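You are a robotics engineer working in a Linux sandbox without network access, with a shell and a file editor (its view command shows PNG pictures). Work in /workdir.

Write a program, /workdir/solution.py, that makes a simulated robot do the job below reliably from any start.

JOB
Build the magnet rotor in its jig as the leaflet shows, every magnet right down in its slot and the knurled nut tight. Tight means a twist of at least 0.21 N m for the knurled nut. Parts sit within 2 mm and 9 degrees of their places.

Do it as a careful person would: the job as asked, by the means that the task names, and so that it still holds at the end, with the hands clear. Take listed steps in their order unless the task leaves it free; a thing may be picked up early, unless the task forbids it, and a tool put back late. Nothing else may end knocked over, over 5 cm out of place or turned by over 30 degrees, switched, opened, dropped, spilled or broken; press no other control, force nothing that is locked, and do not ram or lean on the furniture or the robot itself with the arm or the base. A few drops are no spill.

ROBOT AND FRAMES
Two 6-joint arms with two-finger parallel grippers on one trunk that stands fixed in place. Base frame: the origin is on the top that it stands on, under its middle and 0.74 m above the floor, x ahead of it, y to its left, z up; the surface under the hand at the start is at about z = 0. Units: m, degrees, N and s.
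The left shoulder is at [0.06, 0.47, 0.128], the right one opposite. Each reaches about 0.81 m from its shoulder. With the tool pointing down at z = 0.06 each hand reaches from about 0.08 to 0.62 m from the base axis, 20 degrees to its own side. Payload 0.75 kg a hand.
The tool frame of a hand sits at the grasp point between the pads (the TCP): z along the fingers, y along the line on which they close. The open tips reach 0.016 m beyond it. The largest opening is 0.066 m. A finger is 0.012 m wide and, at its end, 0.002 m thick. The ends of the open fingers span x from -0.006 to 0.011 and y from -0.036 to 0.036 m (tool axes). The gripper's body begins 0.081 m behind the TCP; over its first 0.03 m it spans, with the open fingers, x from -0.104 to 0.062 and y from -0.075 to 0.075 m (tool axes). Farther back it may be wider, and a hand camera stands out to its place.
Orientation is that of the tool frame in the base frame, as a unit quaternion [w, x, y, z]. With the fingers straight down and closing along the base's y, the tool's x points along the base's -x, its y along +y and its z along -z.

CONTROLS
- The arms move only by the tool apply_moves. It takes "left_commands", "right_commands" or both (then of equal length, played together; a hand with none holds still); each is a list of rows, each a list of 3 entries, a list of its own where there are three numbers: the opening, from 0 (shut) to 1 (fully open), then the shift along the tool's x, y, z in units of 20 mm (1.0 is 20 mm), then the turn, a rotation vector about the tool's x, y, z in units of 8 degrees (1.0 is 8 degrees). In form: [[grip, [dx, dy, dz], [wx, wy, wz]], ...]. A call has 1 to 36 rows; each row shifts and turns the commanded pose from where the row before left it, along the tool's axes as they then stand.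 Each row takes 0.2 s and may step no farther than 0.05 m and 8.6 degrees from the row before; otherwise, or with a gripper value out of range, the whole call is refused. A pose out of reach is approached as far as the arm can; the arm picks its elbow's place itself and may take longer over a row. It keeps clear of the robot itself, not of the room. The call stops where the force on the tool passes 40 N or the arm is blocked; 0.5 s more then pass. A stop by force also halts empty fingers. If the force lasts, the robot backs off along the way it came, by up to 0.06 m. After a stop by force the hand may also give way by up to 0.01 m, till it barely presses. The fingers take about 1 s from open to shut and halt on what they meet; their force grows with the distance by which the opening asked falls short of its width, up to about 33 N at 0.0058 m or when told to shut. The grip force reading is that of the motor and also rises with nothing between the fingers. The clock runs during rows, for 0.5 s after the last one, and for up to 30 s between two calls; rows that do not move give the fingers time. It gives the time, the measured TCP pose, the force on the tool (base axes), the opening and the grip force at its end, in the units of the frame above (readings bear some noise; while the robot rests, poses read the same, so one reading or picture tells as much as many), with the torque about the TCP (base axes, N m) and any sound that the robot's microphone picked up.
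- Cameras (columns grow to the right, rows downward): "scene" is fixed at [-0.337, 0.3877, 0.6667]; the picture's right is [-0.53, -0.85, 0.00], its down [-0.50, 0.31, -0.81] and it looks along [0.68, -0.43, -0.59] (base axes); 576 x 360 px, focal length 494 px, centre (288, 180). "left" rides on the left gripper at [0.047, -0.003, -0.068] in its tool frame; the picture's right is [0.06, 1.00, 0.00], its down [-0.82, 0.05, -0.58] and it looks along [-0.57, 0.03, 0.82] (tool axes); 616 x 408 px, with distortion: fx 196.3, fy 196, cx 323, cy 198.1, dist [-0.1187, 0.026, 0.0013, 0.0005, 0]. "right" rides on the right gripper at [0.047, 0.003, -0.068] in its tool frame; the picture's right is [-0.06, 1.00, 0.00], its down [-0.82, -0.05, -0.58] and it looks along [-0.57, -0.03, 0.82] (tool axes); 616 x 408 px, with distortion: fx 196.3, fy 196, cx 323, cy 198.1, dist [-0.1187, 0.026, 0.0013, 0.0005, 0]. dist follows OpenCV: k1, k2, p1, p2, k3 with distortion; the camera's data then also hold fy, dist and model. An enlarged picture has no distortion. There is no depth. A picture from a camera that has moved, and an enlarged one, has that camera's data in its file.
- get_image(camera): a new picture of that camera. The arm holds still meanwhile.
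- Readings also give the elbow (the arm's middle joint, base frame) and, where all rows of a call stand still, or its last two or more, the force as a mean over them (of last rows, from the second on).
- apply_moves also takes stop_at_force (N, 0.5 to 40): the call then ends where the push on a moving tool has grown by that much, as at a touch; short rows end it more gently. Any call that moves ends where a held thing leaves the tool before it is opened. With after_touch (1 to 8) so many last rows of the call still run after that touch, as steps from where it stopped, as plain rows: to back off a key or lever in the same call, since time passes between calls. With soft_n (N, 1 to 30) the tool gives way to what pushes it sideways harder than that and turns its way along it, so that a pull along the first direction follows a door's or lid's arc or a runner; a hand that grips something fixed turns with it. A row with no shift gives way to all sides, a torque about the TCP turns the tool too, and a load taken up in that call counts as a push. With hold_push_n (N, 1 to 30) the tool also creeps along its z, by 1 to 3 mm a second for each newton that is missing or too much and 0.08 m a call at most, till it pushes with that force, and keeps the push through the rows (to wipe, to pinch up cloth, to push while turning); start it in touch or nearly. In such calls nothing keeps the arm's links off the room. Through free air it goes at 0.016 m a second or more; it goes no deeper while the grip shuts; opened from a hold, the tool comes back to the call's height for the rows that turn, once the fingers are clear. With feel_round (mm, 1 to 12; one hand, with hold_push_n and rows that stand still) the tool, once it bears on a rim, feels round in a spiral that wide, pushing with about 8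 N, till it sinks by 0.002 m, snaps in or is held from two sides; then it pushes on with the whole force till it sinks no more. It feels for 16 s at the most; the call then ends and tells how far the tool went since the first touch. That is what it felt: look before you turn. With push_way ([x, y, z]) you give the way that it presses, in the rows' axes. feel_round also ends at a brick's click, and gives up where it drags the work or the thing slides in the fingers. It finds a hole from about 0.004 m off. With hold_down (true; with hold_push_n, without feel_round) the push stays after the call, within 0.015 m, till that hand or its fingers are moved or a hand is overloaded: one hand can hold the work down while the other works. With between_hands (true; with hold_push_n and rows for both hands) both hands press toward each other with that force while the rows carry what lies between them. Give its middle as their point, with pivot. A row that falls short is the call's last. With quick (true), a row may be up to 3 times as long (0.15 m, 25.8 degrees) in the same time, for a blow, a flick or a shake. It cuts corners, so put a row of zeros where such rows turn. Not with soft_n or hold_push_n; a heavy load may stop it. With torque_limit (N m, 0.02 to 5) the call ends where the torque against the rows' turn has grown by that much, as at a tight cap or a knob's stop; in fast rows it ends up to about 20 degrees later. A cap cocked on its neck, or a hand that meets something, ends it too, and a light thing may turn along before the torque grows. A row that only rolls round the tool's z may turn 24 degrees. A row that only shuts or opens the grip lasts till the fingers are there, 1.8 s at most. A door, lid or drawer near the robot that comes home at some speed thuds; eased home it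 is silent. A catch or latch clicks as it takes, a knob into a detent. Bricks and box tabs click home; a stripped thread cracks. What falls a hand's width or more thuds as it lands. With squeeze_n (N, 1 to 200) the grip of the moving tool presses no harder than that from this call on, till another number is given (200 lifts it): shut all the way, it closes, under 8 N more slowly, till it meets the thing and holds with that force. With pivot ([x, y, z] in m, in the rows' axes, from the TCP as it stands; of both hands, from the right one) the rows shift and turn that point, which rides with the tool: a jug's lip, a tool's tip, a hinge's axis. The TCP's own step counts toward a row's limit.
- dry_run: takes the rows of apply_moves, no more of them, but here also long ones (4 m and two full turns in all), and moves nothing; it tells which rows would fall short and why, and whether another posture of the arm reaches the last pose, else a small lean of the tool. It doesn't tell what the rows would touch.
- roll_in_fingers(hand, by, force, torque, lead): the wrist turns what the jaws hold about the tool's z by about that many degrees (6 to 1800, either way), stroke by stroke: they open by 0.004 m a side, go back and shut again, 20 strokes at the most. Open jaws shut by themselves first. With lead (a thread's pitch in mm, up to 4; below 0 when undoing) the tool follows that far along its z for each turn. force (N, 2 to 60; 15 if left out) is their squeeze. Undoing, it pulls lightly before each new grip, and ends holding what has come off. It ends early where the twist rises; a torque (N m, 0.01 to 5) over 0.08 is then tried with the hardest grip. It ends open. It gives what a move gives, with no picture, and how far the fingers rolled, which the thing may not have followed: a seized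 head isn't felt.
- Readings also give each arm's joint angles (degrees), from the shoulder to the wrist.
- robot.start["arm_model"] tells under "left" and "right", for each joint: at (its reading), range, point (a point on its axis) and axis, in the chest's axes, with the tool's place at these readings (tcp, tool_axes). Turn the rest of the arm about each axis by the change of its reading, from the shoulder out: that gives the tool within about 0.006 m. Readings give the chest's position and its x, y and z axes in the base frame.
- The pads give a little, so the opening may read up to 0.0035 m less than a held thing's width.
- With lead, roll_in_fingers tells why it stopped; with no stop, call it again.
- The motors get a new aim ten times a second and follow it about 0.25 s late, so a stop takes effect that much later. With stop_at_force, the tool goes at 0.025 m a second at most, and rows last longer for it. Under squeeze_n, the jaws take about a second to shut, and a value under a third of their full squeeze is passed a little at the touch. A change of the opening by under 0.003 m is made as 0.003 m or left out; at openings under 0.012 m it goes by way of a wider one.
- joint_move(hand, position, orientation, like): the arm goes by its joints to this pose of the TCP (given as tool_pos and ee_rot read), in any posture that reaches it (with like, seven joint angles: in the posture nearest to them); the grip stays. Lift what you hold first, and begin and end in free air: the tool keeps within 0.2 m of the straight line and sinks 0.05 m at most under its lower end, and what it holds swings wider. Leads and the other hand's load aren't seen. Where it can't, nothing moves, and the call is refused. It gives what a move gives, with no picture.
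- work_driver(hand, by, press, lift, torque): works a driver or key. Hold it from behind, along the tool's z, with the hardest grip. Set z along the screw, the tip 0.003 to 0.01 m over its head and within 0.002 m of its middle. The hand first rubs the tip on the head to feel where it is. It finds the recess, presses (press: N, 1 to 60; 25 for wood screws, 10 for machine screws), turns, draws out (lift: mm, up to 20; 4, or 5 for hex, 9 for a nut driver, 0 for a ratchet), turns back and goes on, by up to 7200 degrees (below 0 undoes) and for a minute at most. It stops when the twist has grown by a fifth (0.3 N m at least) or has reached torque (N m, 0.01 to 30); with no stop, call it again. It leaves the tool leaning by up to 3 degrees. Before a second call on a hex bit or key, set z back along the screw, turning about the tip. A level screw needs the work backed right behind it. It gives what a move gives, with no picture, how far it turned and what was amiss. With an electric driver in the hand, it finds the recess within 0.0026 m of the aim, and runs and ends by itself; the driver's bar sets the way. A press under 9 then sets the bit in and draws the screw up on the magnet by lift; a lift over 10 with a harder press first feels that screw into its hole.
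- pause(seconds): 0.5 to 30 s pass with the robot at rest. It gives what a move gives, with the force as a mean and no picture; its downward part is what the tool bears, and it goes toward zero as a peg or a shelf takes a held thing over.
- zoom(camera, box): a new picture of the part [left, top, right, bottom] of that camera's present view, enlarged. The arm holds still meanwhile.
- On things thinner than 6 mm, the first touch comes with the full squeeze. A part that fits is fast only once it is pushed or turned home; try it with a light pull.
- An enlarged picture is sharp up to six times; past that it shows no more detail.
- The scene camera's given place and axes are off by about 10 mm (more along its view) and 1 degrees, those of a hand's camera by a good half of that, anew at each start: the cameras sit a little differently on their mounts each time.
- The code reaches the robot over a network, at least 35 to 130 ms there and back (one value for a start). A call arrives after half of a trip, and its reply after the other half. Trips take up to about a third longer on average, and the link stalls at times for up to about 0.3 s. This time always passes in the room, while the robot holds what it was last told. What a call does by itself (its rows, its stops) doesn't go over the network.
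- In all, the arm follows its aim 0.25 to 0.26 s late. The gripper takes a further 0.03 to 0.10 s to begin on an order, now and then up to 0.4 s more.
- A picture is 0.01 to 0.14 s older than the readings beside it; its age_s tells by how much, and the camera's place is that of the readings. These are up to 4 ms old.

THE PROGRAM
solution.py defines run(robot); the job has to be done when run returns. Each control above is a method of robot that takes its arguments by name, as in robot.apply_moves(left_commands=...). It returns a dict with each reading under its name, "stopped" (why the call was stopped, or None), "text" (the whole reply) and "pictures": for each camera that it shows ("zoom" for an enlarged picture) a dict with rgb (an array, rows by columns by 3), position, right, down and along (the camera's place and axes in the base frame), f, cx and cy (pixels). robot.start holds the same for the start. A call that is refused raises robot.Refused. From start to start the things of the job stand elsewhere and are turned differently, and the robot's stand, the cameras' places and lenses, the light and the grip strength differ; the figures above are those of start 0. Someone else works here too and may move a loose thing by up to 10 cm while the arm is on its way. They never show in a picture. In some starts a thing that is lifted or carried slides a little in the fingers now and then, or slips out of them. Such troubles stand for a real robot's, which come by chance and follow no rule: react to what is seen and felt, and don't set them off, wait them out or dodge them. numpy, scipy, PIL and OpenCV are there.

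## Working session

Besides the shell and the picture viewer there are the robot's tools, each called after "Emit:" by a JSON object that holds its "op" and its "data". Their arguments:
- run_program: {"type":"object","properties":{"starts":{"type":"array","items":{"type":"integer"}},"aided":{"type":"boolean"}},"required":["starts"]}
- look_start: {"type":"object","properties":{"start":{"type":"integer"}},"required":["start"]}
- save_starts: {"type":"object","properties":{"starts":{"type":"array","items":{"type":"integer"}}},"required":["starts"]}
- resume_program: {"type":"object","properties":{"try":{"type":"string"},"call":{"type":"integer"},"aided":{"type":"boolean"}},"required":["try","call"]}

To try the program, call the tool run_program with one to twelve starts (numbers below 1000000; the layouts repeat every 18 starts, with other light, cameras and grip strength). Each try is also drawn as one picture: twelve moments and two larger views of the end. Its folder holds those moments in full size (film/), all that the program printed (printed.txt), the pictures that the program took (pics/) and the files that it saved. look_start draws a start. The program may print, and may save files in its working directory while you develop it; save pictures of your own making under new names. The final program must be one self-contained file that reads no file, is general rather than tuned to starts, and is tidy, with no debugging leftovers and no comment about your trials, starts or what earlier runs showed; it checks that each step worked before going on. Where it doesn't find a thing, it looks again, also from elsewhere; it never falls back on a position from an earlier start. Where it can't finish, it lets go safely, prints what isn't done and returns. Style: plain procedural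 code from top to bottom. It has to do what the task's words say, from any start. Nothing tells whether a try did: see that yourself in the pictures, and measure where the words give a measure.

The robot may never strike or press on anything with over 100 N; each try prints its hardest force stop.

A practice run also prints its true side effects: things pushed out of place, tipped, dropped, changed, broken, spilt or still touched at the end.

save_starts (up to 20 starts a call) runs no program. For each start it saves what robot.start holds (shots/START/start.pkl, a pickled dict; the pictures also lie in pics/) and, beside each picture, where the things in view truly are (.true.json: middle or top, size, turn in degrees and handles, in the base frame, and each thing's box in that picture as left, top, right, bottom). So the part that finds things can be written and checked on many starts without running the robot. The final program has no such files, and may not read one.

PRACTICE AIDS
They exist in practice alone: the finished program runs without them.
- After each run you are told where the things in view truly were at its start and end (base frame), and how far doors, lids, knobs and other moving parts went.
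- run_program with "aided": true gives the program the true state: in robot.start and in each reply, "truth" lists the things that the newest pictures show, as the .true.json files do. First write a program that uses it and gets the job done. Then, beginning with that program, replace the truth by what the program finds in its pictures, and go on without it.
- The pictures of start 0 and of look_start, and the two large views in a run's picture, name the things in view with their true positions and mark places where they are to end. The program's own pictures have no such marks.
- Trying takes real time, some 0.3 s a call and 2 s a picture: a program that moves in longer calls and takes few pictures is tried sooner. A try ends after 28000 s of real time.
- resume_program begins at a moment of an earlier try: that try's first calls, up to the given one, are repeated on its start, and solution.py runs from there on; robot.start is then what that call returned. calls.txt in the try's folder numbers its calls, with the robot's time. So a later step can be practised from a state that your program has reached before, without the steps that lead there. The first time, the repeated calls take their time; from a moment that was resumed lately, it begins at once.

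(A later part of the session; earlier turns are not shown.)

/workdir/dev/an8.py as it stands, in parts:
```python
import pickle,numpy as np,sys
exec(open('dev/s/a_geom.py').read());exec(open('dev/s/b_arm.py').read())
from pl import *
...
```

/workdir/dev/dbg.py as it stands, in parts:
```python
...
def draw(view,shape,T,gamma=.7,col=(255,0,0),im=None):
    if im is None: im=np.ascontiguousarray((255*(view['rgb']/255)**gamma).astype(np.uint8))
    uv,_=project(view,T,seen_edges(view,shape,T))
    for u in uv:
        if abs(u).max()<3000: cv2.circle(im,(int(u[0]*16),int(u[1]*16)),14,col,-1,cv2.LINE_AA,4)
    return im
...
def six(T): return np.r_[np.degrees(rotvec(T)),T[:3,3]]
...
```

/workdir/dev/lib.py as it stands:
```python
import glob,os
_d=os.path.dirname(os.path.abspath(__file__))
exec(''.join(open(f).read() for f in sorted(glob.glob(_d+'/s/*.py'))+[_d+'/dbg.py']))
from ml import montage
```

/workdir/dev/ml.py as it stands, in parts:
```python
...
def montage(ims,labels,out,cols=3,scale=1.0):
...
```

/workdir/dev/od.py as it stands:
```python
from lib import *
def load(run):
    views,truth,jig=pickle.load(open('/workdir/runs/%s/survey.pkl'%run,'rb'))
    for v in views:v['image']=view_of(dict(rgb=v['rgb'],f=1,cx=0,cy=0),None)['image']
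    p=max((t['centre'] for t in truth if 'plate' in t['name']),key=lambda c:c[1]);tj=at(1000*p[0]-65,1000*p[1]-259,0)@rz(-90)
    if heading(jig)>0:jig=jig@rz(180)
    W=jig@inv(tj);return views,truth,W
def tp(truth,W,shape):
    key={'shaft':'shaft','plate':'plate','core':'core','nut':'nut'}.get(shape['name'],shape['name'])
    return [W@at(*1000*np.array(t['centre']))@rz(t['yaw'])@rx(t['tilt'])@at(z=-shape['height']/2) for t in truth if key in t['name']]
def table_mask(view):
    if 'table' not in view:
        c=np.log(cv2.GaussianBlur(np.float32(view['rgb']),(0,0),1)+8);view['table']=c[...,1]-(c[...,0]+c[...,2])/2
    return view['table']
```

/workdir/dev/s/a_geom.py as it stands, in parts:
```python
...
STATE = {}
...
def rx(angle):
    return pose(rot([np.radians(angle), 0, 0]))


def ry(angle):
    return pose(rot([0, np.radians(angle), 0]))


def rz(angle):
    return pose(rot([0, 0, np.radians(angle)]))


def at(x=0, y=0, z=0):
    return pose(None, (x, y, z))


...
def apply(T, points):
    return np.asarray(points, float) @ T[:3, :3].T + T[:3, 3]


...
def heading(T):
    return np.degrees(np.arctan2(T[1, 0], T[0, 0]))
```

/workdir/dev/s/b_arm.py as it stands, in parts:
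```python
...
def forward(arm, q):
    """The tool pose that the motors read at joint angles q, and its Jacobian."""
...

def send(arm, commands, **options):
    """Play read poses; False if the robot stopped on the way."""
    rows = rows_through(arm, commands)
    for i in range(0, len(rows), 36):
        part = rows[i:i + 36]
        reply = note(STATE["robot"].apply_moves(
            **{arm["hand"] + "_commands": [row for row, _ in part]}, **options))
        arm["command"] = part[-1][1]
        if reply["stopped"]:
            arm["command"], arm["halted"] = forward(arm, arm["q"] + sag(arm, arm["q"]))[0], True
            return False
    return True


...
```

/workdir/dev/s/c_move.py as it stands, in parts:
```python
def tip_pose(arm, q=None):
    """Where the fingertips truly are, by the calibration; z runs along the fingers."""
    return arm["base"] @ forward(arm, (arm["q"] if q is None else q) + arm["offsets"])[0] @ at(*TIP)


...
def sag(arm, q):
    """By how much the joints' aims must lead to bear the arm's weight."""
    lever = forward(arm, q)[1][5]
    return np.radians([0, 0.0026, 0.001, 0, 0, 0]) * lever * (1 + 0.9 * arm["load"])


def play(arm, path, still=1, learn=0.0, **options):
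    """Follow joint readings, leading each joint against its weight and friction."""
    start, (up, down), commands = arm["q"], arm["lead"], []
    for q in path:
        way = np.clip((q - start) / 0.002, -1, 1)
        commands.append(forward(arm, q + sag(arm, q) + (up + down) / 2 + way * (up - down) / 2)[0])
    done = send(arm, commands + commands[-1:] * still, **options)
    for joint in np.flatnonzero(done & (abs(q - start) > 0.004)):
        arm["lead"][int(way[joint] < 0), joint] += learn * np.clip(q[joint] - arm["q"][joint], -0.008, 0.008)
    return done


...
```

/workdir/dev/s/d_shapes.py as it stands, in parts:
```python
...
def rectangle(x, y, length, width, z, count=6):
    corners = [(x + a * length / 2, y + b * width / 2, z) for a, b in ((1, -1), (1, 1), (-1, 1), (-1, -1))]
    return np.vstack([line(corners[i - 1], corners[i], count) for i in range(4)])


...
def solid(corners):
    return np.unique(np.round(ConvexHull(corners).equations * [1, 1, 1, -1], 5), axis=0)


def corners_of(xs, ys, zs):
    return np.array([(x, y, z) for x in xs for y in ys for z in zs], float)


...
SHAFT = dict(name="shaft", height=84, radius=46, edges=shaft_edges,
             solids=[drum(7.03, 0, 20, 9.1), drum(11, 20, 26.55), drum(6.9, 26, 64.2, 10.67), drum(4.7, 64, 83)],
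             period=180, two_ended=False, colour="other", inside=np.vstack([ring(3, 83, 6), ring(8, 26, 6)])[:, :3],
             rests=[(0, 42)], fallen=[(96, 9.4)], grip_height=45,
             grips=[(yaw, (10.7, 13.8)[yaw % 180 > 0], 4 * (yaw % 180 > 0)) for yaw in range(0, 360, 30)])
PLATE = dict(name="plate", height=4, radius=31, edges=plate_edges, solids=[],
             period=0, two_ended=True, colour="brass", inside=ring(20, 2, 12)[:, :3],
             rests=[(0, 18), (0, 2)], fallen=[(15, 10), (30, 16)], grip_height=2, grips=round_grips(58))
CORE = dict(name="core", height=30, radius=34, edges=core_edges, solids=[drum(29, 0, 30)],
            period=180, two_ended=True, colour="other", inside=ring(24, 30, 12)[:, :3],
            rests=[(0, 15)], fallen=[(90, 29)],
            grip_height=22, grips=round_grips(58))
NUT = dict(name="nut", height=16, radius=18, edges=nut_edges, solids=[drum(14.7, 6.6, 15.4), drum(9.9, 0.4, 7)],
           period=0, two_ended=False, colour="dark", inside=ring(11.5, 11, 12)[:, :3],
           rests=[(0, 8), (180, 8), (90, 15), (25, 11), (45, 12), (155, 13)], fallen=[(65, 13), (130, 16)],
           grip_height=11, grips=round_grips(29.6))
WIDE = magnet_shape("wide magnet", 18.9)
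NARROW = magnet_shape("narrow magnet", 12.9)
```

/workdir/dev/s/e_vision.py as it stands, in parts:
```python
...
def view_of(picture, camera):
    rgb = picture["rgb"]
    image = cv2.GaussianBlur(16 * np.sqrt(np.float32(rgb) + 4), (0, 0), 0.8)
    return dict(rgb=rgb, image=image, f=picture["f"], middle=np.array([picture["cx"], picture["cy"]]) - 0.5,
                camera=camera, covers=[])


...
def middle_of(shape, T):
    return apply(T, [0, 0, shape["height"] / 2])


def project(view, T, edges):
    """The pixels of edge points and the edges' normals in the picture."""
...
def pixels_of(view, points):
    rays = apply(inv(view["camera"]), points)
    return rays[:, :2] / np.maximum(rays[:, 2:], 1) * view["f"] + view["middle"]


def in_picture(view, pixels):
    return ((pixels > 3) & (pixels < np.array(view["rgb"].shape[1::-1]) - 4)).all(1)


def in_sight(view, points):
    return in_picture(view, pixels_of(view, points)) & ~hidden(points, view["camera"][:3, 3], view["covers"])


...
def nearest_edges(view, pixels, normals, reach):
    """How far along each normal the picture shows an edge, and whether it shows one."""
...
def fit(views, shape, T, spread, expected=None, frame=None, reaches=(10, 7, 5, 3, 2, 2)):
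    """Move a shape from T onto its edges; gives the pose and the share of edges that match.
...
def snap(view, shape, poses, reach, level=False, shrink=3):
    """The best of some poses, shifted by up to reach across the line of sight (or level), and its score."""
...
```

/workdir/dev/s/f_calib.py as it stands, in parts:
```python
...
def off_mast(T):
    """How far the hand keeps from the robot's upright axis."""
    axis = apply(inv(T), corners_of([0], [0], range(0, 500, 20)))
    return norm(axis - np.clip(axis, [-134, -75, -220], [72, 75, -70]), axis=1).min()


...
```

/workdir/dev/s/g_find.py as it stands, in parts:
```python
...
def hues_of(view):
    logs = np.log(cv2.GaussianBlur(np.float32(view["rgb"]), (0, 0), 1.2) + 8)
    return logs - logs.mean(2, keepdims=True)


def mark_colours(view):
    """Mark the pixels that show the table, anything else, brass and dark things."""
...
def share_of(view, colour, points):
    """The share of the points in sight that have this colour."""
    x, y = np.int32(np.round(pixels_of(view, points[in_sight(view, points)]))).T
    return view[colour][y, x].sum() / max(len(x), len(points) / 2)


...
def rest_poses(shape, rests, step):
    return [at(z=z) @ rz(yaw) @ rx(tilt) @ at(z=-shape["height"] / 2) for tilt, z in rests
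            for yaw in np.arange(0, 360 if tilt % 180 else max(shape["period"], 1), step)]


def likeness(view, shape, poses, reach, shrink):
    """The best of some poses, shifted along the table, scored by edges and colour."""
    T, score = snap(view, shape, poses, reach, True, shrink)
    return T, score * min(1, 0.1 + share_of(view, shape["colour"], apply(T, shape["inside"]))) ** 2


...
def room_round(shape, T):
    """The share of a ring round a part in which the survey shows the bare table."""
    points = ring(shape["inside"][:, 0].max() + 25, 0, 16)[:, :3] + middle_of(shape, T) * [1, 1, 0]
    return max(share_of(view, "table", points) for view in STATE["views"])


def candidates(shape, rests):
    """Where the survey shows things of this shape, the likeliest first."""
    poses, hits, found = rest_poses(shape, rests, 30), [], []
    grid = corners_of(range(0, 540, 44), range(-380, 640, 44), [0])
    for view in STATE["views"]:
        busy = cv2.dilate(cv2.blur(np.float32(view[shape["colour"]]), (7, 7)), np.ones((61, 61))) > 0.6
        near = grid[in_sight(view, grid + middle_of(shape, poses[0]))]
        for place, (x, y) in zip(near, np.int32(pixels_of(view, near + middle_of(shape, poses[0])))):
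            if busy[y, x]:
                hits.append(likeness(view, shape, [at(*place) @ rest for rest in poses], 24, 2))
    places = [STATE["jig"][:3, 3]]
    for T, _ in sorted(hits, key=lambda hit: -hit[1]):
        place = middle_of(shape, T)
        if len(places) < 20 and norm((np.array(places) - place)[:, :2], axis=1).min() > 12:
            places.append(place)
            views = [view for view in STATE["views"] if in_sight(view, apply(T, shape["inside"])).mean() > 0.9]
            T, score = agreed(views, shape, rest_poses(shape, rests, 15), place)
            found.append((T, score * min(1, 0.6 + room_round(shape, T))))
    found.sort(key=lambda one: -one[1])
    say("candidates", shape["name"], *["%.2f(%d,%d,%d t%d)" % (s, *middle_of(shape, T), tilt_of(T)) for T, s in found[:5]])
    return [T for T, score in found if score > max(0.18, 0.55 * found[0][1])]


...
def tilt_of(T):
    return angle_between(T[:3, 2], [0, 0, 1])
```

Emit:
{"op": "run_program", "data": {"starts": [4,6,7,15,12], "aided": true}}

```text
start 4: the program ran to its end; ended at 348 s after 154 calls; force stops 0; side effects: none; picture: runs/028_start4/film.png
truly, at the start (base frame, m): rotor shaft middle [0.331, 0.246, 0.042], turned 83.0 degrees; brass end plate middle [0.25, 0.309, 0.018], turned -90.0 degrees; brass end plate middle [0.25, 0.221, 0.018], turned -90.0 degrees; slotted rotor core middle [0.042, 0.286, 0.015], turned 149.0 degrees; wide magnet middle [0.243, -0.109, 0.019], turned -90.0 degrees; wide magnet middle [0.243, -0.153, 0.019], turned -90.0 degrees; wide magnet middle [0.243, -0.197, 0.019], turned -90.0 degrees; wide magnet middle [0.243, -0.241, 0.019], turned -90.0 degrees; narrow magnet middle [0.183, -0.109, 0.019], turned -90.0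 degrees; narrow magnet middle [0.183, -0.153, 0.019], turned -90.0 degrees; narrow magnet middle [0.183, -0.197, 0.019], turned -90.0 degrees; narrow magnet middle [0.183, -0.241, 0.019], turned -90.0 degrees; knurled nut middle [0.137, 0.079, 0.012], turned -42.0 degrees; leaflet middle [0.515, 0.069, 0.133], turned -93.0 degrees
truly, at the end (base frame, m): rotor shaft middle [0.331, 0.246, 0.042], turned 83.0 degrees; brass end plate middle [0.25, 0.309, 0.018], turned -90.0 degrees; brass end plate middle [0.25, 0.221, 0.018], turned -90.0 degrees; slotted rotor core middle [0.042, 0.286, 0.015], turned 149.0 degrees; wide magnet middle [0.243, -0.109, 0.019], turned -90.0 degrees; wide magnet middle [0.243, -0.153, 0.019], turned -90.0 degrees; wide magnet middle [0.243, -0.197, 0.019], turned -90.0 degrees; wide magnet middle [0.243, -0.241, 0.019], turned -90.0 degrees; narrow magnet middle [0.183, -0.109, 0.019], turned -90.0 degrees; narrow magnet middle [0.183, -0.153, 0.019], turned -90.0 degrees; narrow magnet middle [0.183, -0.197, 0.019], turned -90.0 degrees; narrow magnet middle [0.183, -0.241, 0.019], turned -90.0 degrees; knurled nut middle [0.137, 0.079, 0.012], turned -42.0 degrees
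[34 65s] calibrated 11 1.00 0.47
[63 121s] calibrated 11 1.00 0.37
[64 129s] jig [  0.00   0.00 -89.95 184.79  49.60   0.00]
CHECKPOINT cal call 64 t 129.2
[154 348s] done

start 6: the program ran to its end; ended at 319 s after 148 calls; force stops 0; side effects: none; picture: runs/028_start6/film.png
truly, at the start (base frame, m): rotor shaft middle [0.358, 0.019, 0.042], turned -21.0 degrees; brass end plate middle [0.35, 0.309, 0.018], turned -90.0 degrees; brass end plate middle [0.35, 0.221, 0.018], turned -90.0 degrees; slotted rotor core middle [0.242, 0.447, 0.015], turned -65.0 degrees; wide magnet middle [0.343, -0.109, 0.019], turned -90.0 degrees; wide magnet middle [0.343, -0.153, 0.019], turned -90.0 degrees; wide magnet middle [0.343, -0.197, 0.019], turned -90.0 degrees; wide magnet middle [0.343, -0.241, 0.019], turned -90.0 degrees; narrow magnet middle [0.283, -0.109, 0.019], turned -90.0 degrees; narrow magnet middle [0.283, -0.153, 0.019], turned -90.0 degrees; narrow magnet middle [0.283, -0.197, 0.019], turned -90.0 degrees; narrow magnet middle [0.283, -0.241, 0.019], turned -90.0 degrees; knurled nut middle [0.211, 0.156, 0.015], turned 130.0 degrees; leaflet middle [0.607, -0.035, 0.133], turned -94.0 degrees
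truly, at the end (base frame, m): rotor shaft middle [0.358, 0.019, 0.042], turned -21.0 degrees; brass end plate middle [0.35, 0.309, 0.018], turned -90.0 degrees; brass end plate middle [0.35, 0.221, 0.018], turned -90.0 degrees; slotted rotor core middle [0.242, 0.447, 0.015], turned -65.0 degrees; wide magnet middle [0.343, -0.109, 0.019], turned -90.0 degrees; wide magnet middle [0.343, -0.153, 0.019], turned -90.0 degrees; wide magnet middle [0.343, -0.197, 0.019], turned -90.0 degrees; wide magnet middle [0.343, -0.241, 0.019], turned -90.0 degrees; narrow magnet middle [0.283, -0.109, 0.019], turned -90.0 degrees; narrow magnet middle [0.283, -0.153, 0.019], turned -90.0 degrees; narrow magnet middle [0.283, -0.197, 0.019], turned -90.0 degrees; narrow magnet middle [0.283, -0.241, 0.019], turned -90.0 degrees; knurled nut middle [0.211, 0.156, 0.015], turned 130.0 degrees; leaflet middle [0.607, -0.035, 0.133], turned -94.0 degrees
[33 63s] calibrated 11 1.00 0.64
[63 124s] calibrated 11 1.00 0.68
[64 133s] jig [  0.00   0.00 -89.82 289.65  52.69   0.00]
CHECKPOINT cal call 64 t 133.0
[148 319s] done

start 7: the program ran to its end; ended at 338 s after 158 calls; force stops 2, the hardest at 49 N; side effects: none; picture: runs/028_start7/film.png
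truly, at the start (base frame, m): rotor shaft middle [0.33, 0.121, 0.042], turned 23.0 degrees; brass end plate middle [0.3, 0.309, 0.018], turned -90.0 degrees; brass end plate middle [0.3, 0.221, 0.018], turned -90.0 degrees; slotted rotor core middle [0.356, 0.425, 0.015], turned 98.0 degrees; wide magnet middle [0.293, -0.109, 0.019], turned -90.0 degrees; wide magnet middle [0.293, -0.153, 0.019], turned -90.0 degrees; wide magnet middle [0.293, -0.197, 0.019], turned -90.0 degrees; wide magnet middle [0.293, -0.241, 0.019], turned -90.0 degrees; narrow magnet middle [0.233, -0.109, 0.019], turned -90.0 degrees; narrow magnet middle [0.233, -0.153, 0.019], turned -90.0 degrees; narrow magnet middle [0.233, -0.197, 0.019], turned -90.0 degrees; narrow magnet middle [0.233, -0.241, 0.019], turned -90.0 degrees; knurled nut middle [0.257, 0.206, 0.011], turned 89.0 degrees; leaflet middle [0.497, 0.045, 0.133], turned -87.0 degrees
truly, at the end (base frame, m): rotor shaft middle [0.33, 0.121, 0.042], turned 23.0 degrees; brass end plate middle [0.3, 0.309, 0.018], turned -90.0 degrees; brass end plate middle [0.3, 0.221, 0.018], turned -90.0 degrees; slotted rotor core middle [0.356, 0.425, 0.015], turned 98.0 degrees; wide magnet middle [0.293, -0.109, 0.019], turned -90.0 degrees; wide magnet middle [0.293, -0.153, 0.019], turned -90.0 degrees; wide magnet middle [0.293, -0.197, 0.019], turned -90.0 degrees; wide magnet middle [0.293, -0.241, 0.019], turned -90.0 degrees; narrow magnet middle [0.233, -0.109, 0.019], turned -90.0 degrees; narrow magnet middle [0.233, -0.153, 0.019], turned -90.0 degrees; narrow magnet middle [0.233, -0.197, 0.019], turned -90.0 degrees; narrow magnet middle [0.233, -0.241, 0.019], turned -90.0 degrees; knurled nut middle [0.257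, 0.206, 0.011], turned 89.0 degrees; leaflet middle [0.497, 0.045, 0.133], turned -87.0 degrees
[32 55s] calibrated 11 1.00 0.34
[61 109s] calibrated 11 1.00 0.79
[62 118s] jig [  0.00   0.00 -89.97 230.28  49.89   0.00]
CHECKPOINT cal call 62 t 117.9
  [call 142 apply_moves stopped: stopped in row 9 (right hand): the force on the tool passed its limit at 49 N (the readings are from after the stop); the commanded pose is now the measured one]
  [call 147 apply_moves stopped: stopped in row 11 (right hand): the force on the tool passed its limit at 48 N (the readings are from after the stop); the commanded pose is now the measured one]
[158 338s] done

start 15: the program ran to its end; ended at 333 s after 149 calls; force stops 0; side effects: none; picture: runs/028_start15/film.png
truly, at the start (base frame, m): rotor shaft middle [0.053, 0.072, 0.042], turned -52.0 degrees; brass end plate middle [0.25, 0.359, 0.018], turned -90.0 degrees; brass end plate middle [0.25, 0.271, 0.018], turned -90.0 degrees; slotted rotor core middle [0.205, 0.483, 0.015], turned 97.0 degrees; wide magnet middle [0.243, -0.059, 0.019], turned -90.0 degrees; wide magnet middle [0.243, -0.103, 0.019], turned -90.0 degrees; wide magnet middle [0.243, -0.147, 0.019], turned -90.0 degrees; wide magnet middle [0.243, -0.191, 0.019], turned -90.0 degrees; knurled nut middle [0.063, 0.151, 0.008], turned 106.0 degrees; leaflet middle [0.472, 0.18, 0.133], turned -94.0 degrees
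truly, at the end (base frame, m): rotor shaft middle [0.053, 0.072, 0.042], turned -52.0 degrees; brass end plate middle [0.25, 0.359, 0.018], turned -90.0 degrees; brass end plate middle [0.25, 0.271, 0.018], turned -90.0 degrees; slotted rotor core middle [0.205, 0.483, 0.015], turned 97.0 degrees; wide magnet middle [0.243, -0.059, 0.019], turned -90.0 degrees; wide magnet middle [0.243, -0.103, 0.019], turned -90.0 degrees; wide magnet middle [0.243, -0.147, 0.019], turned -90.0 degrees; wide magnet middle [0.243, -0.191, 0.019], turned -90.0 degrees; narrow magnet middle [0.183, -0.059, 0.019], turned -90.0 degrees; narrow magnet middle [0.183, -0.103, 0.019], turned -90.0 degrees; narrow magnet middle [0.183, -0.147, 0.019], turned -90.0 degrees; narrow magnet middle [0.183, -0.191, 0.019], turned -90.0 degrees; knurled nut middle [0.063, 0.151, 0.008], turned 106.0 degrees; leaflet middle [0.472, 0.18, 0.133], turned -94.0 degrees
[33 56s] calibrated 11 1.00 0.46
[63 116s] calibrated 11 1.00 0.54
[64 124s] jig [  0.00   0.00 -89.81 185.56  99.45   0.00]
CHECKPOINT cal call 64 t 123.8
[149 333s] done

start 12: the program ran to its end; ended at 289 s after 136 calls; force stops 0; side effects: none; picture: runs/028_start12/film.png
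truly, at the start (base frame, m): rotor shaft middle [0.143, 0.366, 0.042], turned 66.0 degrees; brass end plate middle [0.3, 0.309, 0.018], turned -90.0 degrees; brass end plate middle [0.3, 0.221, 0.018], turned -90.0 degrees; slotted rotor core middle [0.36, 0.009, 0.015], turned 51.0 degrees; wide magnet middle [0.293, -0.109, 0.019], turned -90.0 degrees; wide magnet middle [0.293, -0.153, 0.019], turned -90.0 degrees; wide magnet middle [0.293, -0.197, 0.019], turned -90.0 degrees; wide magnet middle [0.293, -0.241, 0.019], turned -90.0 degrees; narrow magnet middle [0.233, -0.109, 0.019], turned -90.0 degrees; narrow magnet middle [0.233, -0.153, 0.019], turned -90.0 degrees; narrow magnet middle [0.233, -0.197, 0.019], turned -90.0 degrees; narrow magnet middle [0.233, -0.241, 0.019], turned -90.0 degrees; knurled nut middle [0.174, 0.109, 0.008], turned 18.0 degrees; leaflet middle [0.541, 0.079, 0.133], turned -86.0 degrees
truly, at the end (base frame, m): rotor shaft middle [0.143, 0.366, 0.042], turned 66.0 degrees; brass end plate middle [0.3, 0.309, 0.018], turned -90.0 degrees; brass end plate middle [0.3, 0.221, 0.018], turned -90.0 degrees; slotted rotor core middle [0.36, 0.009, 0.015], turned 51.0 degrees; wide magnet middle [0.293, -0.109, 0.019], turned -90.0 degrees; wide magnet middle [0.293, -0.153, 0.019], turned -90.0 degrees; wide magnet middle [0.293, -0.197, 0.019], turned -90.0 degrees; wide magnet middle [0.293, -0.241, 0.019], turned -90.0 degrees; narrow magnet middle [0.233, -0.109, 0.019], turned -90.0 degrees; narrow magnet middle [0.233, -0.153, 0.019], turned -90.0 degrees; narrow magnet middle [0.233, -0.197, 0.019], turned -90.0 degrees; narrow magnet middle [0.233, -0.241, 0.019], turned -90.0 degrees; knurled nut middle [0.174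, 0.109, 0.008], turned 18.0 degrees; leaflet middle [0.541, 0.079, 0.133], turned -86.0 degrees
[32 54s] calibrated 11 1.00 0.59
[61 112s] calibrated 11 1.00 0.47
[63 122s] jig [ -0.00  -0.00 -90.23 234.88  46.83   0.00]
CHECKPOINT cal call 63 t 122.0
[136 289s] done
```

```bash
cd /workdir/dev; sed -n '138,150p' ../runs/028_start7/calls.txt | cut -c1-400; ls ../runs/028_start7 ../runs/028_start7/film; python - <<'E'
from od import *
out,hue=pickle.load(open('/workdir/runs/028_start7/close.pkl','rb'))
for n,T,vs in out:
    print(n,T[:3,3] if T.ndim==2 else T,[(v['camera'][:3,3].round(),np.degrees(v['q']).round()) for v in vs])
E
```

```text
138 301.4 s apply_moves
139 302.2 s apply_moves
140 304.8 s apply_moves
141 304.9 s zoom
142 307.5 s apply_moves
143 310.1 s apply_moves
144 310.2 s zoom
145 315.0 s apply_moves
146 315.1 s zoom
147 317.8 s apply_moves
148 319.3 s apply_moves
149 319.4 s zoom
150 324.2 s apply_moves
../runs/028_start7:
calls.txt
ck_cal.pkl
close.pkl
d
film
film.png
pics
printed.txt
solution.py
survey.pkl

../runs/028_start7/film:
00_0s.png
01_23s.png
02_43s.png
03_62s.png
04_82s.png
05_105s.png
06_124s.png
07_150s.png
08_189s.png
09_229s.png
10_300s.png
11_338s.png
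shaft [325.02 120.83   0.00] [(array([281.00, 240.00, 221.00]), array([ 48.00,  -9.00, 114.00,   8.00,  49.00, -45.00])), (array([297.00,  -3.00, 218.00]), array([ 74.00,  50.00,  37.00, -30.00, 119.00, -116.00]))]
shaft [328.94 423.87   0.00] [(array([209.00, 454.00, 226.00]), array([ 17.00, -44.00, 139.00,  -7.00,  59.00, -26.00])), (array([300.00, 300.00, 219.00]), array([ 57.00,  -8.00, 124.00, -33.00,  84.00, -114.00]))]
shaft [301.88 -243.33   0.00] [(array([189.00, -275.00, 225.00]), array([ 81.00, -18.00, 133.00, -40.00,  66.00, -35.00])), (array([276.00, -119.00, 224.00]), array([ 71.00,  19.00,  89.00, -26.00, 100.00, -107.00]))]
core [351.54 424.45   0.00] [(array([233.00, 454.00, 198.00]), array([ 14.00, -37.00, 141.00,  -6.00,  51.00, -28.00])), (array([313.00, 277.00, 198.00]), array([ 53.00,  -7.00, 123.00, -34.00,  83.00, -162.00]))]
core [294.88 223.51   0.00] [(array([280.00, 114.00, 211.00]), array([ 67.00,  11.00,  95.00, -18.00,  89.00, -155.00])), (array([280.00, 332.00, 210.00]), array([ 37.00, -26.00, 134.00,  14.00,  48.00, -104.00]))]
nut [255.91 207.40   3.75] [(array([223.00, 331.00, 215.00]), array([ 45.00, -48.00, 152.00,  17.00,  36.00, -145.00])), (array([238.00,  98.00, 211.00]), array([ 73.00,  11.00,  94.00, -16.00,  91.00, -150.00]))]
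nut [-39.47 -55.05  15.00] [(array([-61.00, -174.00, 220.00]), array([129.00,  -4.00, 117.00, -42.00,  59.00, -28.00])), (array([-173.00,  -4.00, 209.00]), array([126.00,  35.00,  60.00, -30.00, 107.00, -147.00]))]
nut [176.25 -131.06  15.00] [(array([-87.00,   7.00, 205.00]), array([115.00,  31.00,  65.00, -21.00, 108.00, -148.00])), (array([-308.00, -325.00, -85.00]), array([175.00,  60.00,  93.00, -45.00,  97.00, -126.00]))]
nut [193.18 -123.69  15.00] [(array([-371.00, -216.00,  26.00]), array([163.00,  52.00,  79.00, -55.00,  83.00, -88.00])), (array([-396.00, -317.00, -74.00]), array([174.00,  69.00,  65.00, -44.00,  83.00, -65.00]))]
plate [295.66 308.95  16.00] [(array([252.00, 427.00, 197.00]), array([ 12.00, -33.00, 139.00,  23.00,  58.00, -87.00])), (array([267.00, 184.00, 216.00]), array([ 70.00,   9.00, 105.00, -27.00,  94.00, -105.00]))]
plate [295.11 308.80  16.00] [(array([266.00, 186.00, 221.00]), array([ 70.00,   8.00, 105.00, -27.00,  94.00, -105.00])), (array([249.00, 430.00, 199.00]), array([ 11.00, -34.00, 139.00,  24.00,  58.00, -88.00]))]
tray [251.28 -175.11  14.00] [(array([138.00, -151.00, 237.00]), array([ 94.00,  -9.00, 122.00, -38.00,  74.00, -116.00])), (array([221.00, -300.00, 222.00]), array([ 53.00, -41.00, 147.00,  11.00,  33.00, -133.00]))]
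```

View /workdir/runs/028_start7/film.png

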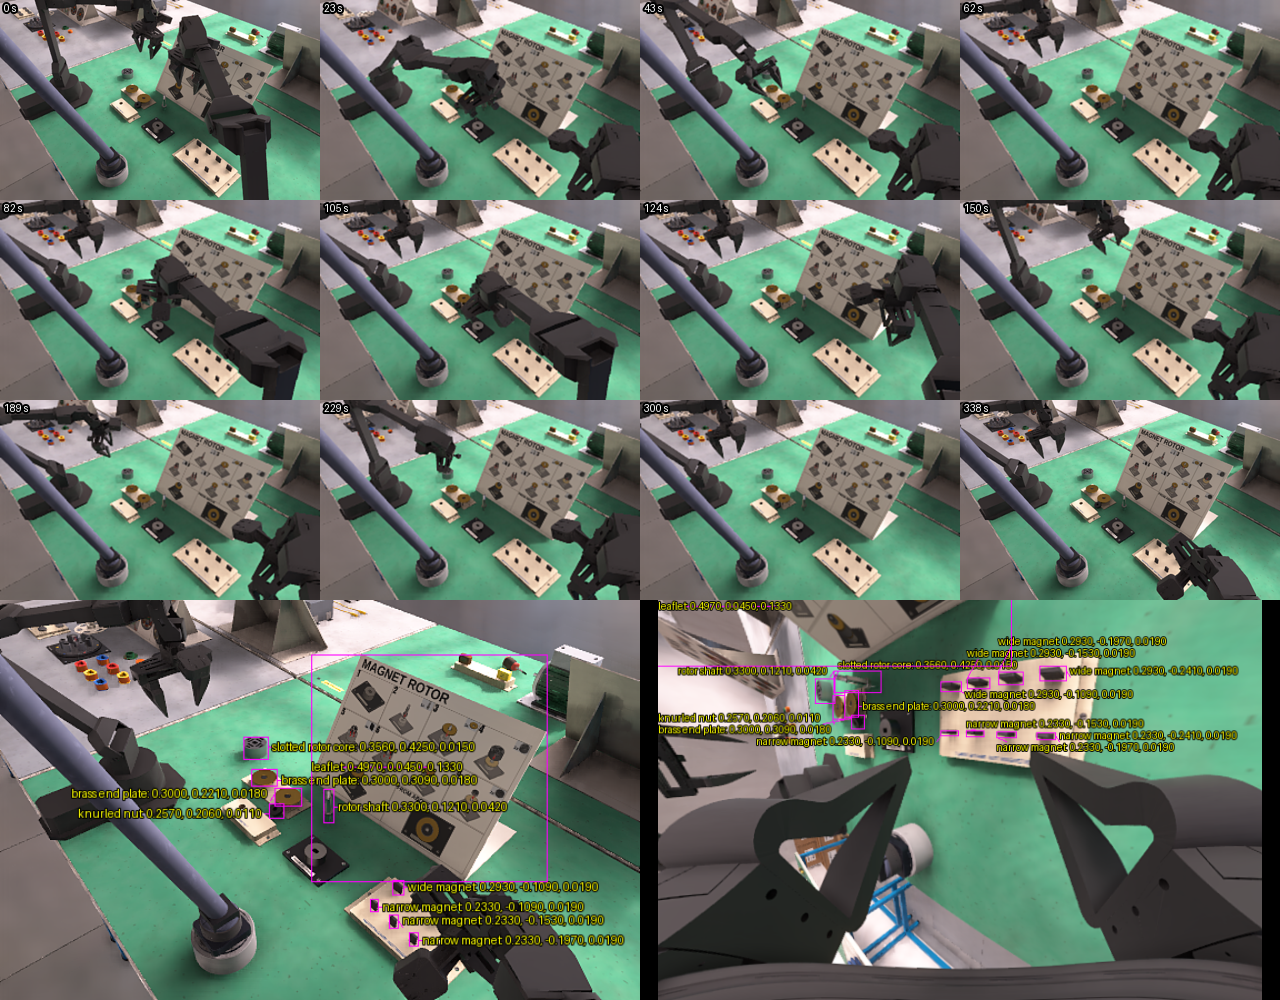

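```bash
cd /workdir/dev; python - <<'E'
p='s/c_move.py';s=open(p).read()
s=s.replace('''    done = send(arm, commands + commands[-1:] * still, **options)
''','''    done = send(arm, commands + commands[-1:] * still, **options)
    if done and (norm(tip_pose(arm, q)[:3, 3] - tip_pose(arm)[:3, 3]) > 25 or abs(q - arm["q"]).max() > 0.15):
        return halt(arm)
''')
open(p,'w').write(s)
p='s/b_arm.py';s=open(p).read()
s=s.replace('''            arm["command"], arm["halted"] = forward(arm, arm["q"] + sag(arm, arm["q"]))[0], True
            return False
''','''            return halt(arm)
''')
s=s.replace('''def send(''','''def halt(arm):
    """After a stop the robot's own aim is where the arm stands."""
    arm["command"], arm["halted"] = forward(arm, arm["q"] + sag(arm, arm["q"]))[0], True
    return False


def send(''')
open(p,'w').write(s)
p='s/f_calib.py';s=open(p).read()
s=s.replace('''    """How far the hand keeps from the robot's upright axis."""
    axis = apply(inv(T), corners_of([0], [0], range(0, 500, 20)))''','''    """How far the hand keeps from the robot's mast, which leans back from the origin."""
    axis = apply(inv(T), corners_of(range(-300, 1, 50), [0], range(0, 500, 25)))''')
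open(p,'w').write(s)
p='s/g_find.py';s=open(p).read()
s=s.replace('''        if len(places) < 20 and norm((np.array(places) - place)[:, :2], axis=1).min() > 12:
''','''        apart = norm((np.array(places) - place)[:, :2], axis=1).min()
        if len(places) < 20 and apart > 12 and place[0] > -20 and norm(place[:2]) > 62:
''')
open(p,'w').write(s)
E
cat > t6.py <<'E'
from od import *
import lib,time,sys
def refine(view,shape,T,reach):
    lean=abs(tilt_of(T)-90)<85
    v=[at(*middle_of(shape,T))@rx(a)@ry(b)@at(*-middle_of(shape,T))@T for a in(-8,0,8) for b in(-8,0,8)] if lean else [T]
    if shape['period']:v=[P@rz(a) for P in v for a in (range(-90,90,15) if lean else (-6,-3,0,3,6))]
    T=snap(view,shape,v,reach,True,3)[0]
    T,share=fit([view],shape,T,[10,10,10,20,20,3] if lean else [.5,.5,10,20,20,2],frame=at(*middle_of(shape,T)))
    return T,share,likeness(view,shape,[T],0,2)[1]
ims=[];labs=[]
for r in sys.argv[1:]:
    _,truth,W=load(r);out,STATE['hue']=pickle.load(open('/workdir/runs/%s/close.pkl'%r,'rb'));print(r)
    for n,T,vs in out:
        if n=='tray' or not vs:continue
        shape={s['name']:s for s in(SHAFT,CORE,NUT,PLATE)}[n];m=middle_of(shape,T);t=time.time()
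        for v in vs:v['image']=view_of(dict(rgb=v['rgb'],f=1,cx=0,cy=0),None)['image'];mark_colours(v)
        err=min(norm((m-middle_of(shape,q))[:2]) for q in tp(truth,W,shape))
        best=max(([likeness(v,shape,[at(*m[:2])@P],20,4) for v in vs] for P in rest_poses(shape,shape['rests'],15)),key=lambda f:sum(s for _,s in f))
        fs=[refine(v,shape,P,4) for v,(P,_) in zip(vs,best)]
        print('  ',n,'TRUE ' if err<20 else 'false','%.2f %.2f |'%(best[0][1],best[-1][1]),*['sh %.2f q %.2f t%d z%.1f y%d|'%(sh,q,tilt_of(P),middle_of(shape,P)[2],heading(P)) for P,sh,q in fs],'gap %.1f'%norm(middle_of(shape,fs[0][0])-middle_of(shape,fs[-1][0])),'%.0fs'%(time.time()-t))
        if err<20 and n in('nut','shaft'):
            for v,f in zip(vs,fs):ims.append(draw(v,shape,f[0],.6));labs.append(r[-2:])
montage(ims,labs,'/workdir/m1.png',6,.5)
E
python t6.py 028_start{4,6,7,15,12}
```

```text
028_start4
   shaft TRUE  0.35 0.41 | sh 0.82 q 0.45 t0 z40.5 y82| sh 0.87 q 0.41 t0 z41.4 y82| gap 1.0 0s
   shaft false 0.28 0.07 | sh 0.17 q 0.23 t0 z40.7 y69| sh 0.22 q 0.06 t0 z40.2 y94| gap 6.9 0s
   shaft false 0.07 0.24 | sh 0.13 q 0.05 t0 z40.9 y126| sh 0.12 q 0.14 t0 z43.2 y106| gap 3.8 0s
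   core TRUE  0.62 0.59 | sh 0.91 q 0.69 t0 z13.8 y148| sh 0.95 q 0.65 t0 z14.2 y148| gap 0.9 0s
   core false 0.35 0.30 | sh 0.19 q 0.30 t0 z7.3 y167| sh 0.23 q 0.29 t0 z6.8 y168| gap 4.8 0s
   nut TRUE  0.44 0.59 | sh 0.75 q 0.61 t34 z12.6 y-75| sh 0.79 q 0.52 t35 z12.0 y-75| gap 1.1 0s
   nut false 0.21 0.06 | sh 0.15 q 0.19 t96 z15.3 y-73| sh 0.15 q 0.05 t79 z16.4 y-78| gap 14.9 0s
   nut false 0.14 0.38 | sh 0.16 q 0.13 t90 z14.4 y88| sh 0.31 q 0.40 t90 z14.4 y92| gap 12.9 0s
   nut false 0.32 0.05 | sh 0.20 q 0.27 t91 z15.4 y-121| sh 0.14 q 0.04 t90 z17.5 y-122| gap 5.5 0s
   plate TRUE  0.76 0.77 | sh 0.66 q 0.73 t0 z12.1 y0| sh 0.47 q 0.73 t0 z11.1 y0| gap 6.0 0s
   plate TRUE  0.74 0.74 | sh 0.92 q 0.76 t0 z17.0 y0| sh 0.75 q 0.73 t0 z12.6 y0| gap 5.0 0s
028_start6
   shaft TRUE  0.45 0.39 | sh 0.78 q 0.52 t0 z41.8 y157| sh 0.74 q 0.48 t0 z41.5 y159| gap 0.6 0s
   shaft false 0.09 0.05 | sh 0.10 q 0.10 t0 z42.3 y131| sh 0.13 q 0.08 t0 z43.1 y143| gap 61.1 0s
   shaft false 0.05 0.00 | sh 0.30 q 0.01 t0 z40.6 y170| sh 0.23 q 0.01 t0 z44.4 y154| gap 20.4 0s
   core TRUE  0.60 0.57 | sh 0.98 q 0.73 t0 z15.2 y115| sh 0.98 q 0.73 t0 z15.4 y115| gap 1.4 0s
   core false 0.33 0.31 | sh 0.22 q 0.31 t0 z7.8 y162| sh 0.20 q 0.28 t0 z8.4 y170| gap 7.2 0s
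   nut TRUE  0.33 0.52 | sh 0.65 q 0.32 t89 z13.9 y-49| sh 0.62 q 0.50 t88 z14.3 y-49| gap 2.0 0s
   nut false 0.27 0.18 | sh 0.14 q 0.18 t33 z11.6 y-47| sh 0.20 q 0.20 t41 z12.7 y-42| gap 19.4 0s
   nut false 0.17 0.29 | sh 0.10 q 0.17 t92 z11.1 y-42| sh 0.30 q 0.26 t89 z15.1 y-47| gap 16.4 0s
   nut false 0.23 0.20 | sh 0.16 q 0.05 t20 z4.8 y-119| sh 0.11 q 0.05 t9 z14.1 y-118| gap 12.2 0s
   plate TRUE  0.76 0.77 | sh 0.84 q 0.77 t0 z17.3 y0| sh 0.89 q 0.79 t0 z17.2 y0| gap 0.9 0s
   plate TRUE  0.75 0.78 | sh 0.52 q 0.74 t0 z12.7 y0| sh 0.86 q 0.77 t0 z15.7 y0| gap 4.4 0s
028_start7
   shaft TRUE  0.41 0.37 | sh 0.83 q 0.48 t0 z41.2 y24| sh 0.90 q 0.47 t0 z41.7 y23| gap 0.8 0s
   shaft false 0.07 0.04 | sh 0.28 q 0.07 t0 z41.8 y158| sh 0.35 q 0.07 t0 z43.5 y171| gap 17.0 0s
   shaft false 0.06 0.07 | sh 0.19 q 0.05 t0 z40.6 y78| sh 0.21 q 0.17 t1 z42.4 y85| gap 26.0 0s
   core TRUE  0.45 0.50 | sh 0.96 q 0.68 t0 z14.5 y97| sh 0.99 q 0.71 t0 z15.0 y97| gap 0.6 0s
   core false 0.32 0.30 | sh 0.21 q 0.24 t0 z10.2 y87| sh 0.24 q 0.28 t0 z6.3 y78| gap 7.5 0s
   nut TRUE  0.33 0.38 | sh 0.86 q 0.26 t23 z11.5 y-74| sh 0.77 q 0.31 t24 z11.7 y-74| gap 2.2 0s
   nut false 0.00 0.12 | sh 0.16 q 0.00 t38 z9.5 y87| sh 0.38 q 0.31 t46 z6.3 y89| gap 24.3 0s
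   nut false 0.32 0.00 | sh 0.24 q 0.36 t79 z14.9 y149| sh 0.00 q 0.00 t86 z18.0 y149| gap 39.2 0s
   nut false 0.50 0.00 | sh 0.35 q 0.31 t178 z7.3 y0| sh 0.00 q 0.00 t179 z7.2 y0| gap 75.1 0s
   plate TRUE  0.77 0.78 | sh 0.91 q 0.79 t0 z16.3 y0| sh 0.89 q 0.80 t0 z17.3 y0| gap 1.0 0s
   plate TRUE  0.77 0.77 | sh 0.90 q 0.79 t0 z16.8 y0| sh 0.90 q 0.78 t0 z16.0 y0| gap 0.9 0s
028_start15
   shaft false 0.17 0.19 | sh 0.19 q 0.08 t0 z40.5 y146| sh 0.16 q 0.17 t0 z42.4 y146| gap 20.6 0s
   shaft false 0.07 0.24 | sh 0.16 q 0.05 t0 z41.4 y86| sh 0.21 q 0.19 t1 z40.1 y75| gap 8.4 0s
   shaft false 0.30 0.07 | sh 0.22 q 0.26 t0 z40.0 y71| sh 0.28 q 0.07 t0 z41.0 y84| gap 9.3 0s
   core TRUE  0.47 0.44 | sh 0.97 q 0.71 t0 z14.5 y97| sh 0.93 q 0.67 t0 z14.5 y97| gap 0.9 0s
   core false 0.35 0.34 | sh 0.23 q 0.26 t0 z11.3 y17| sh 0.29 q 0.31 t0 z7.0 y22| gap 7.6 0s
   nut TRUE  0.73 0.72 | sh 0.86 q 0.68 t0 z7.6 y0| sh 0.86 q 0.66 t0 z7.6 y0| gap 1.5 0s
   nut false 0.00 0.00 | sh 0.39 q 0.01 t101 z15.0 y88| sh 0.37 q 0.01 t101 z15.0 y91| gap 14.3 0s
   nut false 0.00 0.00 | sh 0.25 q 0.00 t78 z14.7 y-88| sh 0.31 q 0.00 t102 z15.2 y-88| gap 22.0 0s
   plate TRUE  0.74 0.74 | sh 0.81 q 0.74 t0 z16.3 y0| sh 0.70 q 0.73 t0 z14.6 y0| gap 2.7 0s
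   plate TRUE  0.75 0.74 | sh 0.70 q 0.73 t0 z14.8 y0| sh 0.85 q 0.74 t0 z16.7 y0| gap 2.5 0s
028_start12
   shaft TRUE  0.44 0.31 | sh 0.80 q 0.54 t0 z41.4 y66| sh 0.84 q 0.44 t0 z42.0 y69| gap 1.7 0s
   shaft false 0.04 0.27 | sh 0.27 q 0.06 t0 z42.2 y110| sh 0.49 q 0.25 t0 z40.1 y127| gap 13.4 0s
   core TRUE  0.50 0.50 | sh 0.89 q 0.68 t0 z15.0 y51| sh 0.93 q 0.69 t0 z14.8 y51| gap 0.5 0s
   core false 0.33 0.36 | sh 0.21 q 0.26 t0 z12.4 y-5| sh 0.26 q 0.31 t1 z7.1 y-12| gap 9.1 0s
   nut TRUE  0.66 0.63 | sh 0.70 q 0.60 t179 z9.0 y0| sh 0.68 q 0.59 t179 z8.6 y0| gap 1.5 0s
   nut TRUE  0.63 0.64 | sh 0.70 q 0.59 t179 z8.5 y0| sh 0.67 q 0.62 t179 z8.9 y0| gap 1.5 0s
   plate TRUE  0.74 0.75 | sh 0.85 q 0.76 t0 z16.0 y0| sh 0.84 q 0.75 t0 z17.2 y0| gap 1.6 0s
   plate TRUE  0.75 0.78 | sh 0.91 q 0.77 t0 z17.1 y0| sh 0.85 q 0.78 t0 z17.5 y0| gap 0.9 0s
```

View /workdir/m1.png

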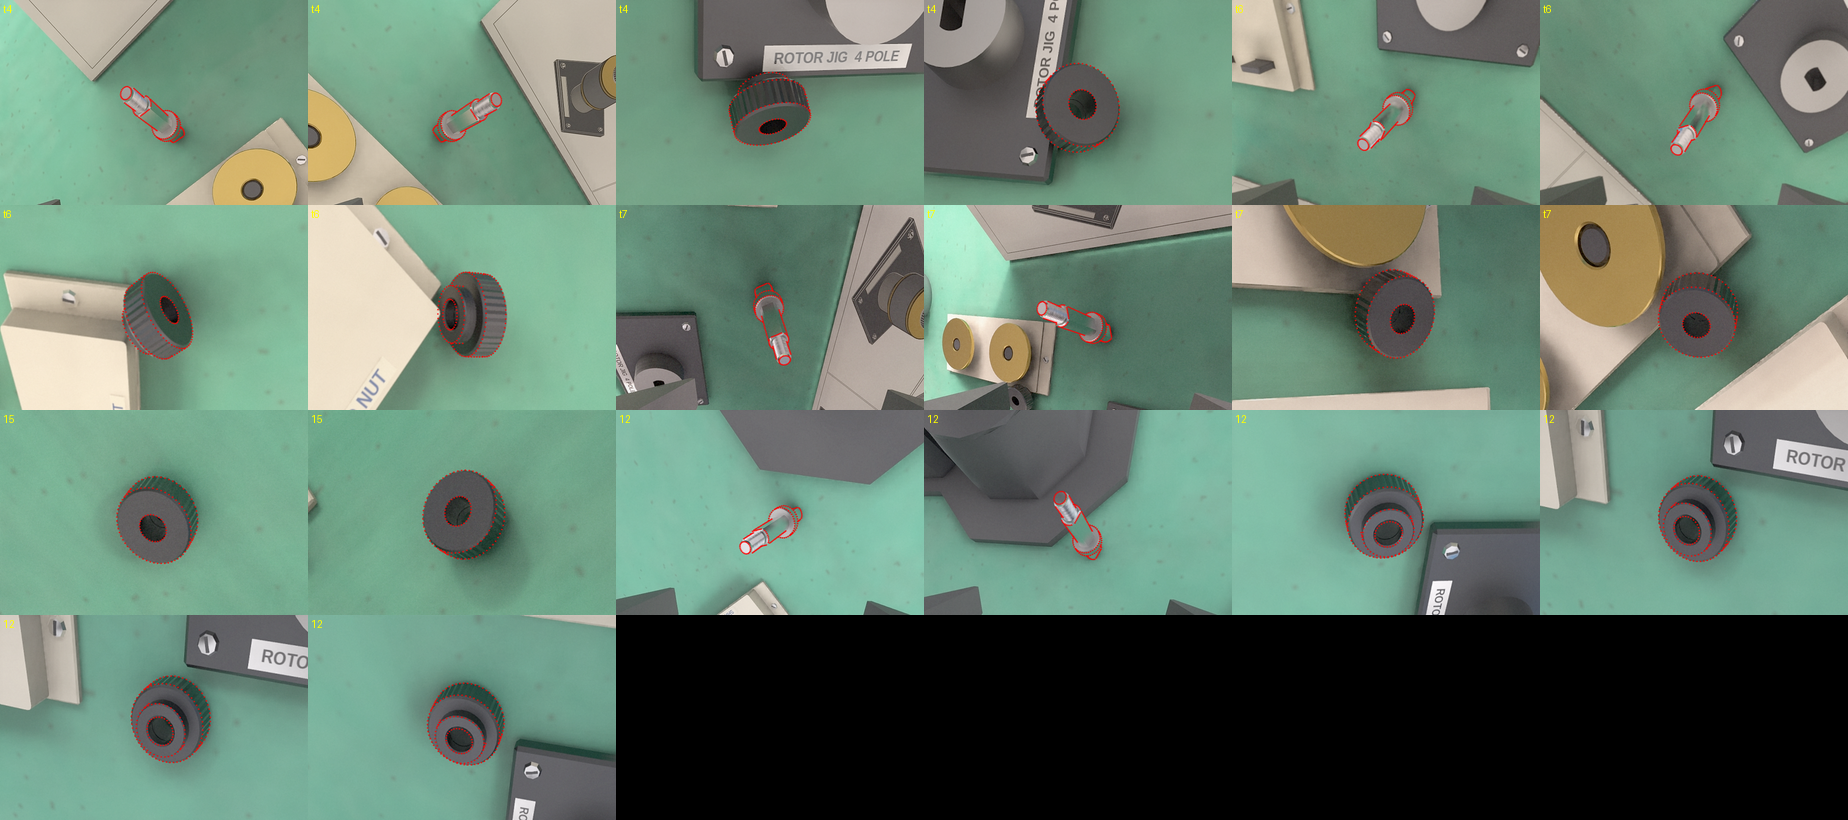

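```bash
cd /workdir/dev; cat > t7.py <<'E'
from od import *
views,truth,W=load('028_start15');STATE['hue']=np.median([hues_of(v)[::8,::8] for v in views],(0,1,2));T=tp(truth,W,SHAFT)[0];m=middle_of(SHAFT,T);ims=[]
STATE['views']=[mark_colours(v) for v in views]
for v in views:
    if in_sight(v,m[None])[0]:
        T2,s=snap(v,SHAFT,[T],9,True,2);print(s,six(T2),share_of(v,'other',apply(T2,SHAFT['inside'])),room_round(SHAFT,T2))
        x,y=np.int32(pixels_of(v,m[None])[0]);w=dict(v,rgb=cv2.resize(cv2.getRectSubPix(np.array(v['rgb']),(160,160),(float(x),float(y))),None,fx=2.5,fy=2.5,interpolation=cv2.INTER_CUBIC),f=2.5*v['f'],middle=(v['middle']-[x,y]+80)*2.5-.5)
        ims.append(draw(w,SHAFT,T2,.7))
# tray
def tray(p):
    L,Wd,z,Lf,zf=p
    return np.vstack([rectangle(0,0,L,Wd,z,24)])
for r in(4,6,12,15):
    _,truth,W=load('028_start%d'%r);out,_=pickle.load(open('/workdir/runs/028_start%d/close.pkl'%r,'rb'));vs=out[-1][2]
    for v in vs:v['image']=view_of(dict(rgb=v['rgb'],f=1,cx=0,cy=0),None)['image']
    c=np.mean([middle_of(WIDE,T) for T in tp(truth,W,WIDE)],0)
    for v in vs:
        S=dict(edges=lambda e:rectangle(0,0,114.5,180,14.6,24),solids=[],height=14)
        T,_=snap(v,S,[at(c[0]-38,c[1])@rz(a) for a in(-1,0,1)],10,True,3);T,sh=fit([v],S,T,[.1,.1,3,9,9,9]);e=S['edges'](0);uv,nm=project(v,T,e);ok=in_picture(v,uv);o,f=nearest_edges(v,uv,nm,4)
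        mg=[]
        for shp,x in((WIDE,38),(NARROW,-22)):
            for y in(-66,-22,22,66):
                v2=dict(v,covers=v['covers']+[solid(corners_of((0,600),(-400,100),(-10,14.6+T[2,3])))]);P=T@at(x,y,4)@rz(90);P,_=snap(v2,shp,[P],3,True,1);P,s=fit([v2],shp,P,[.01,.01,.1,3,3,.01]);mg.append((inv(T)@P)[:2,3]-[x,y])
        print(r,'%.2f'%sh,six(inv(at(c[0]-38,c[1]))@T),np.array([np.median(o[i*24:i*24+24]) for i in range(4)]),np.median(mg[:4],0),np.median(mg[4:],0),np.std(mg,0))
        if r==12:ims.append(draw(v,S,T,.8))
montage(ims,['']*len(ims),'/workdir/m1.png',3,1)
E
python t7.py
```

```text
0.30689776 [  0.00   0.00 -51.81  53.65  71.00   0.00] 0.9166666666666666 1.0
4 1.00 [ -0.06  -0.02   0.02  -0.84   0.54   1.27] [  0.01  -0.07   0.13  -0.06] [ -0.48  -0.75] [  0.03  -0.88] [  0.28   0.62]
4 0.88 [  0.02  -0.03   0.17  -4.07  -1.41   5.24] [  0.03   1.31  -0.00  -0.07] [ -3.57   3.40] [ -1.48   3.17] [  1.05   2.05]
6 0.99 [  0.01   0.00   0.09  -0.86  -0.51   1.54] [  0.00   0.07  -0.06   0.03] [ -0.37  -0.66] [  0.11  -0.67] [  0.25   0.45]
6 0.97 [ -0.10   0.02   0.06   0.03   1.95   1.20] [ -0.61   0.26  -0.14   0.33] [ -0.41   1.12] [  0.21   1.37] [  0.32   0.81]
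12 0.99 [ -0.06  -0.01  -0.24  -0.84   0.97   0.43] [  0.01  -0.09   0.12  -0.08] [ -0.50  -0.86] [  0.08  -0.91] [  0.31   0.61]
12 0.85 [  0.01  -0.04  -0.31  -3.96   1.46   4.81] [  0.05  -0.11   0.09  -1.10] [ -0.30   3.19] [  1.83   3.01] [  1.06   1.57]
15 0.98 [  0.02  -0.01  -0.15  -0.12  -1.59   0.20] [ -0.02   0.04  -0.03   0.04] [ -0.52  -0.97] [ -0.01  -1.31] [  0.26   0.66]
15 0.89 [  0.01   0.02   0.05  -0.46  -1.75   6.47] [  0.05  -0.05   0.02   3.45] [  0.53   4.41] [  2.42   3.32] [  0.99   1.98]
```

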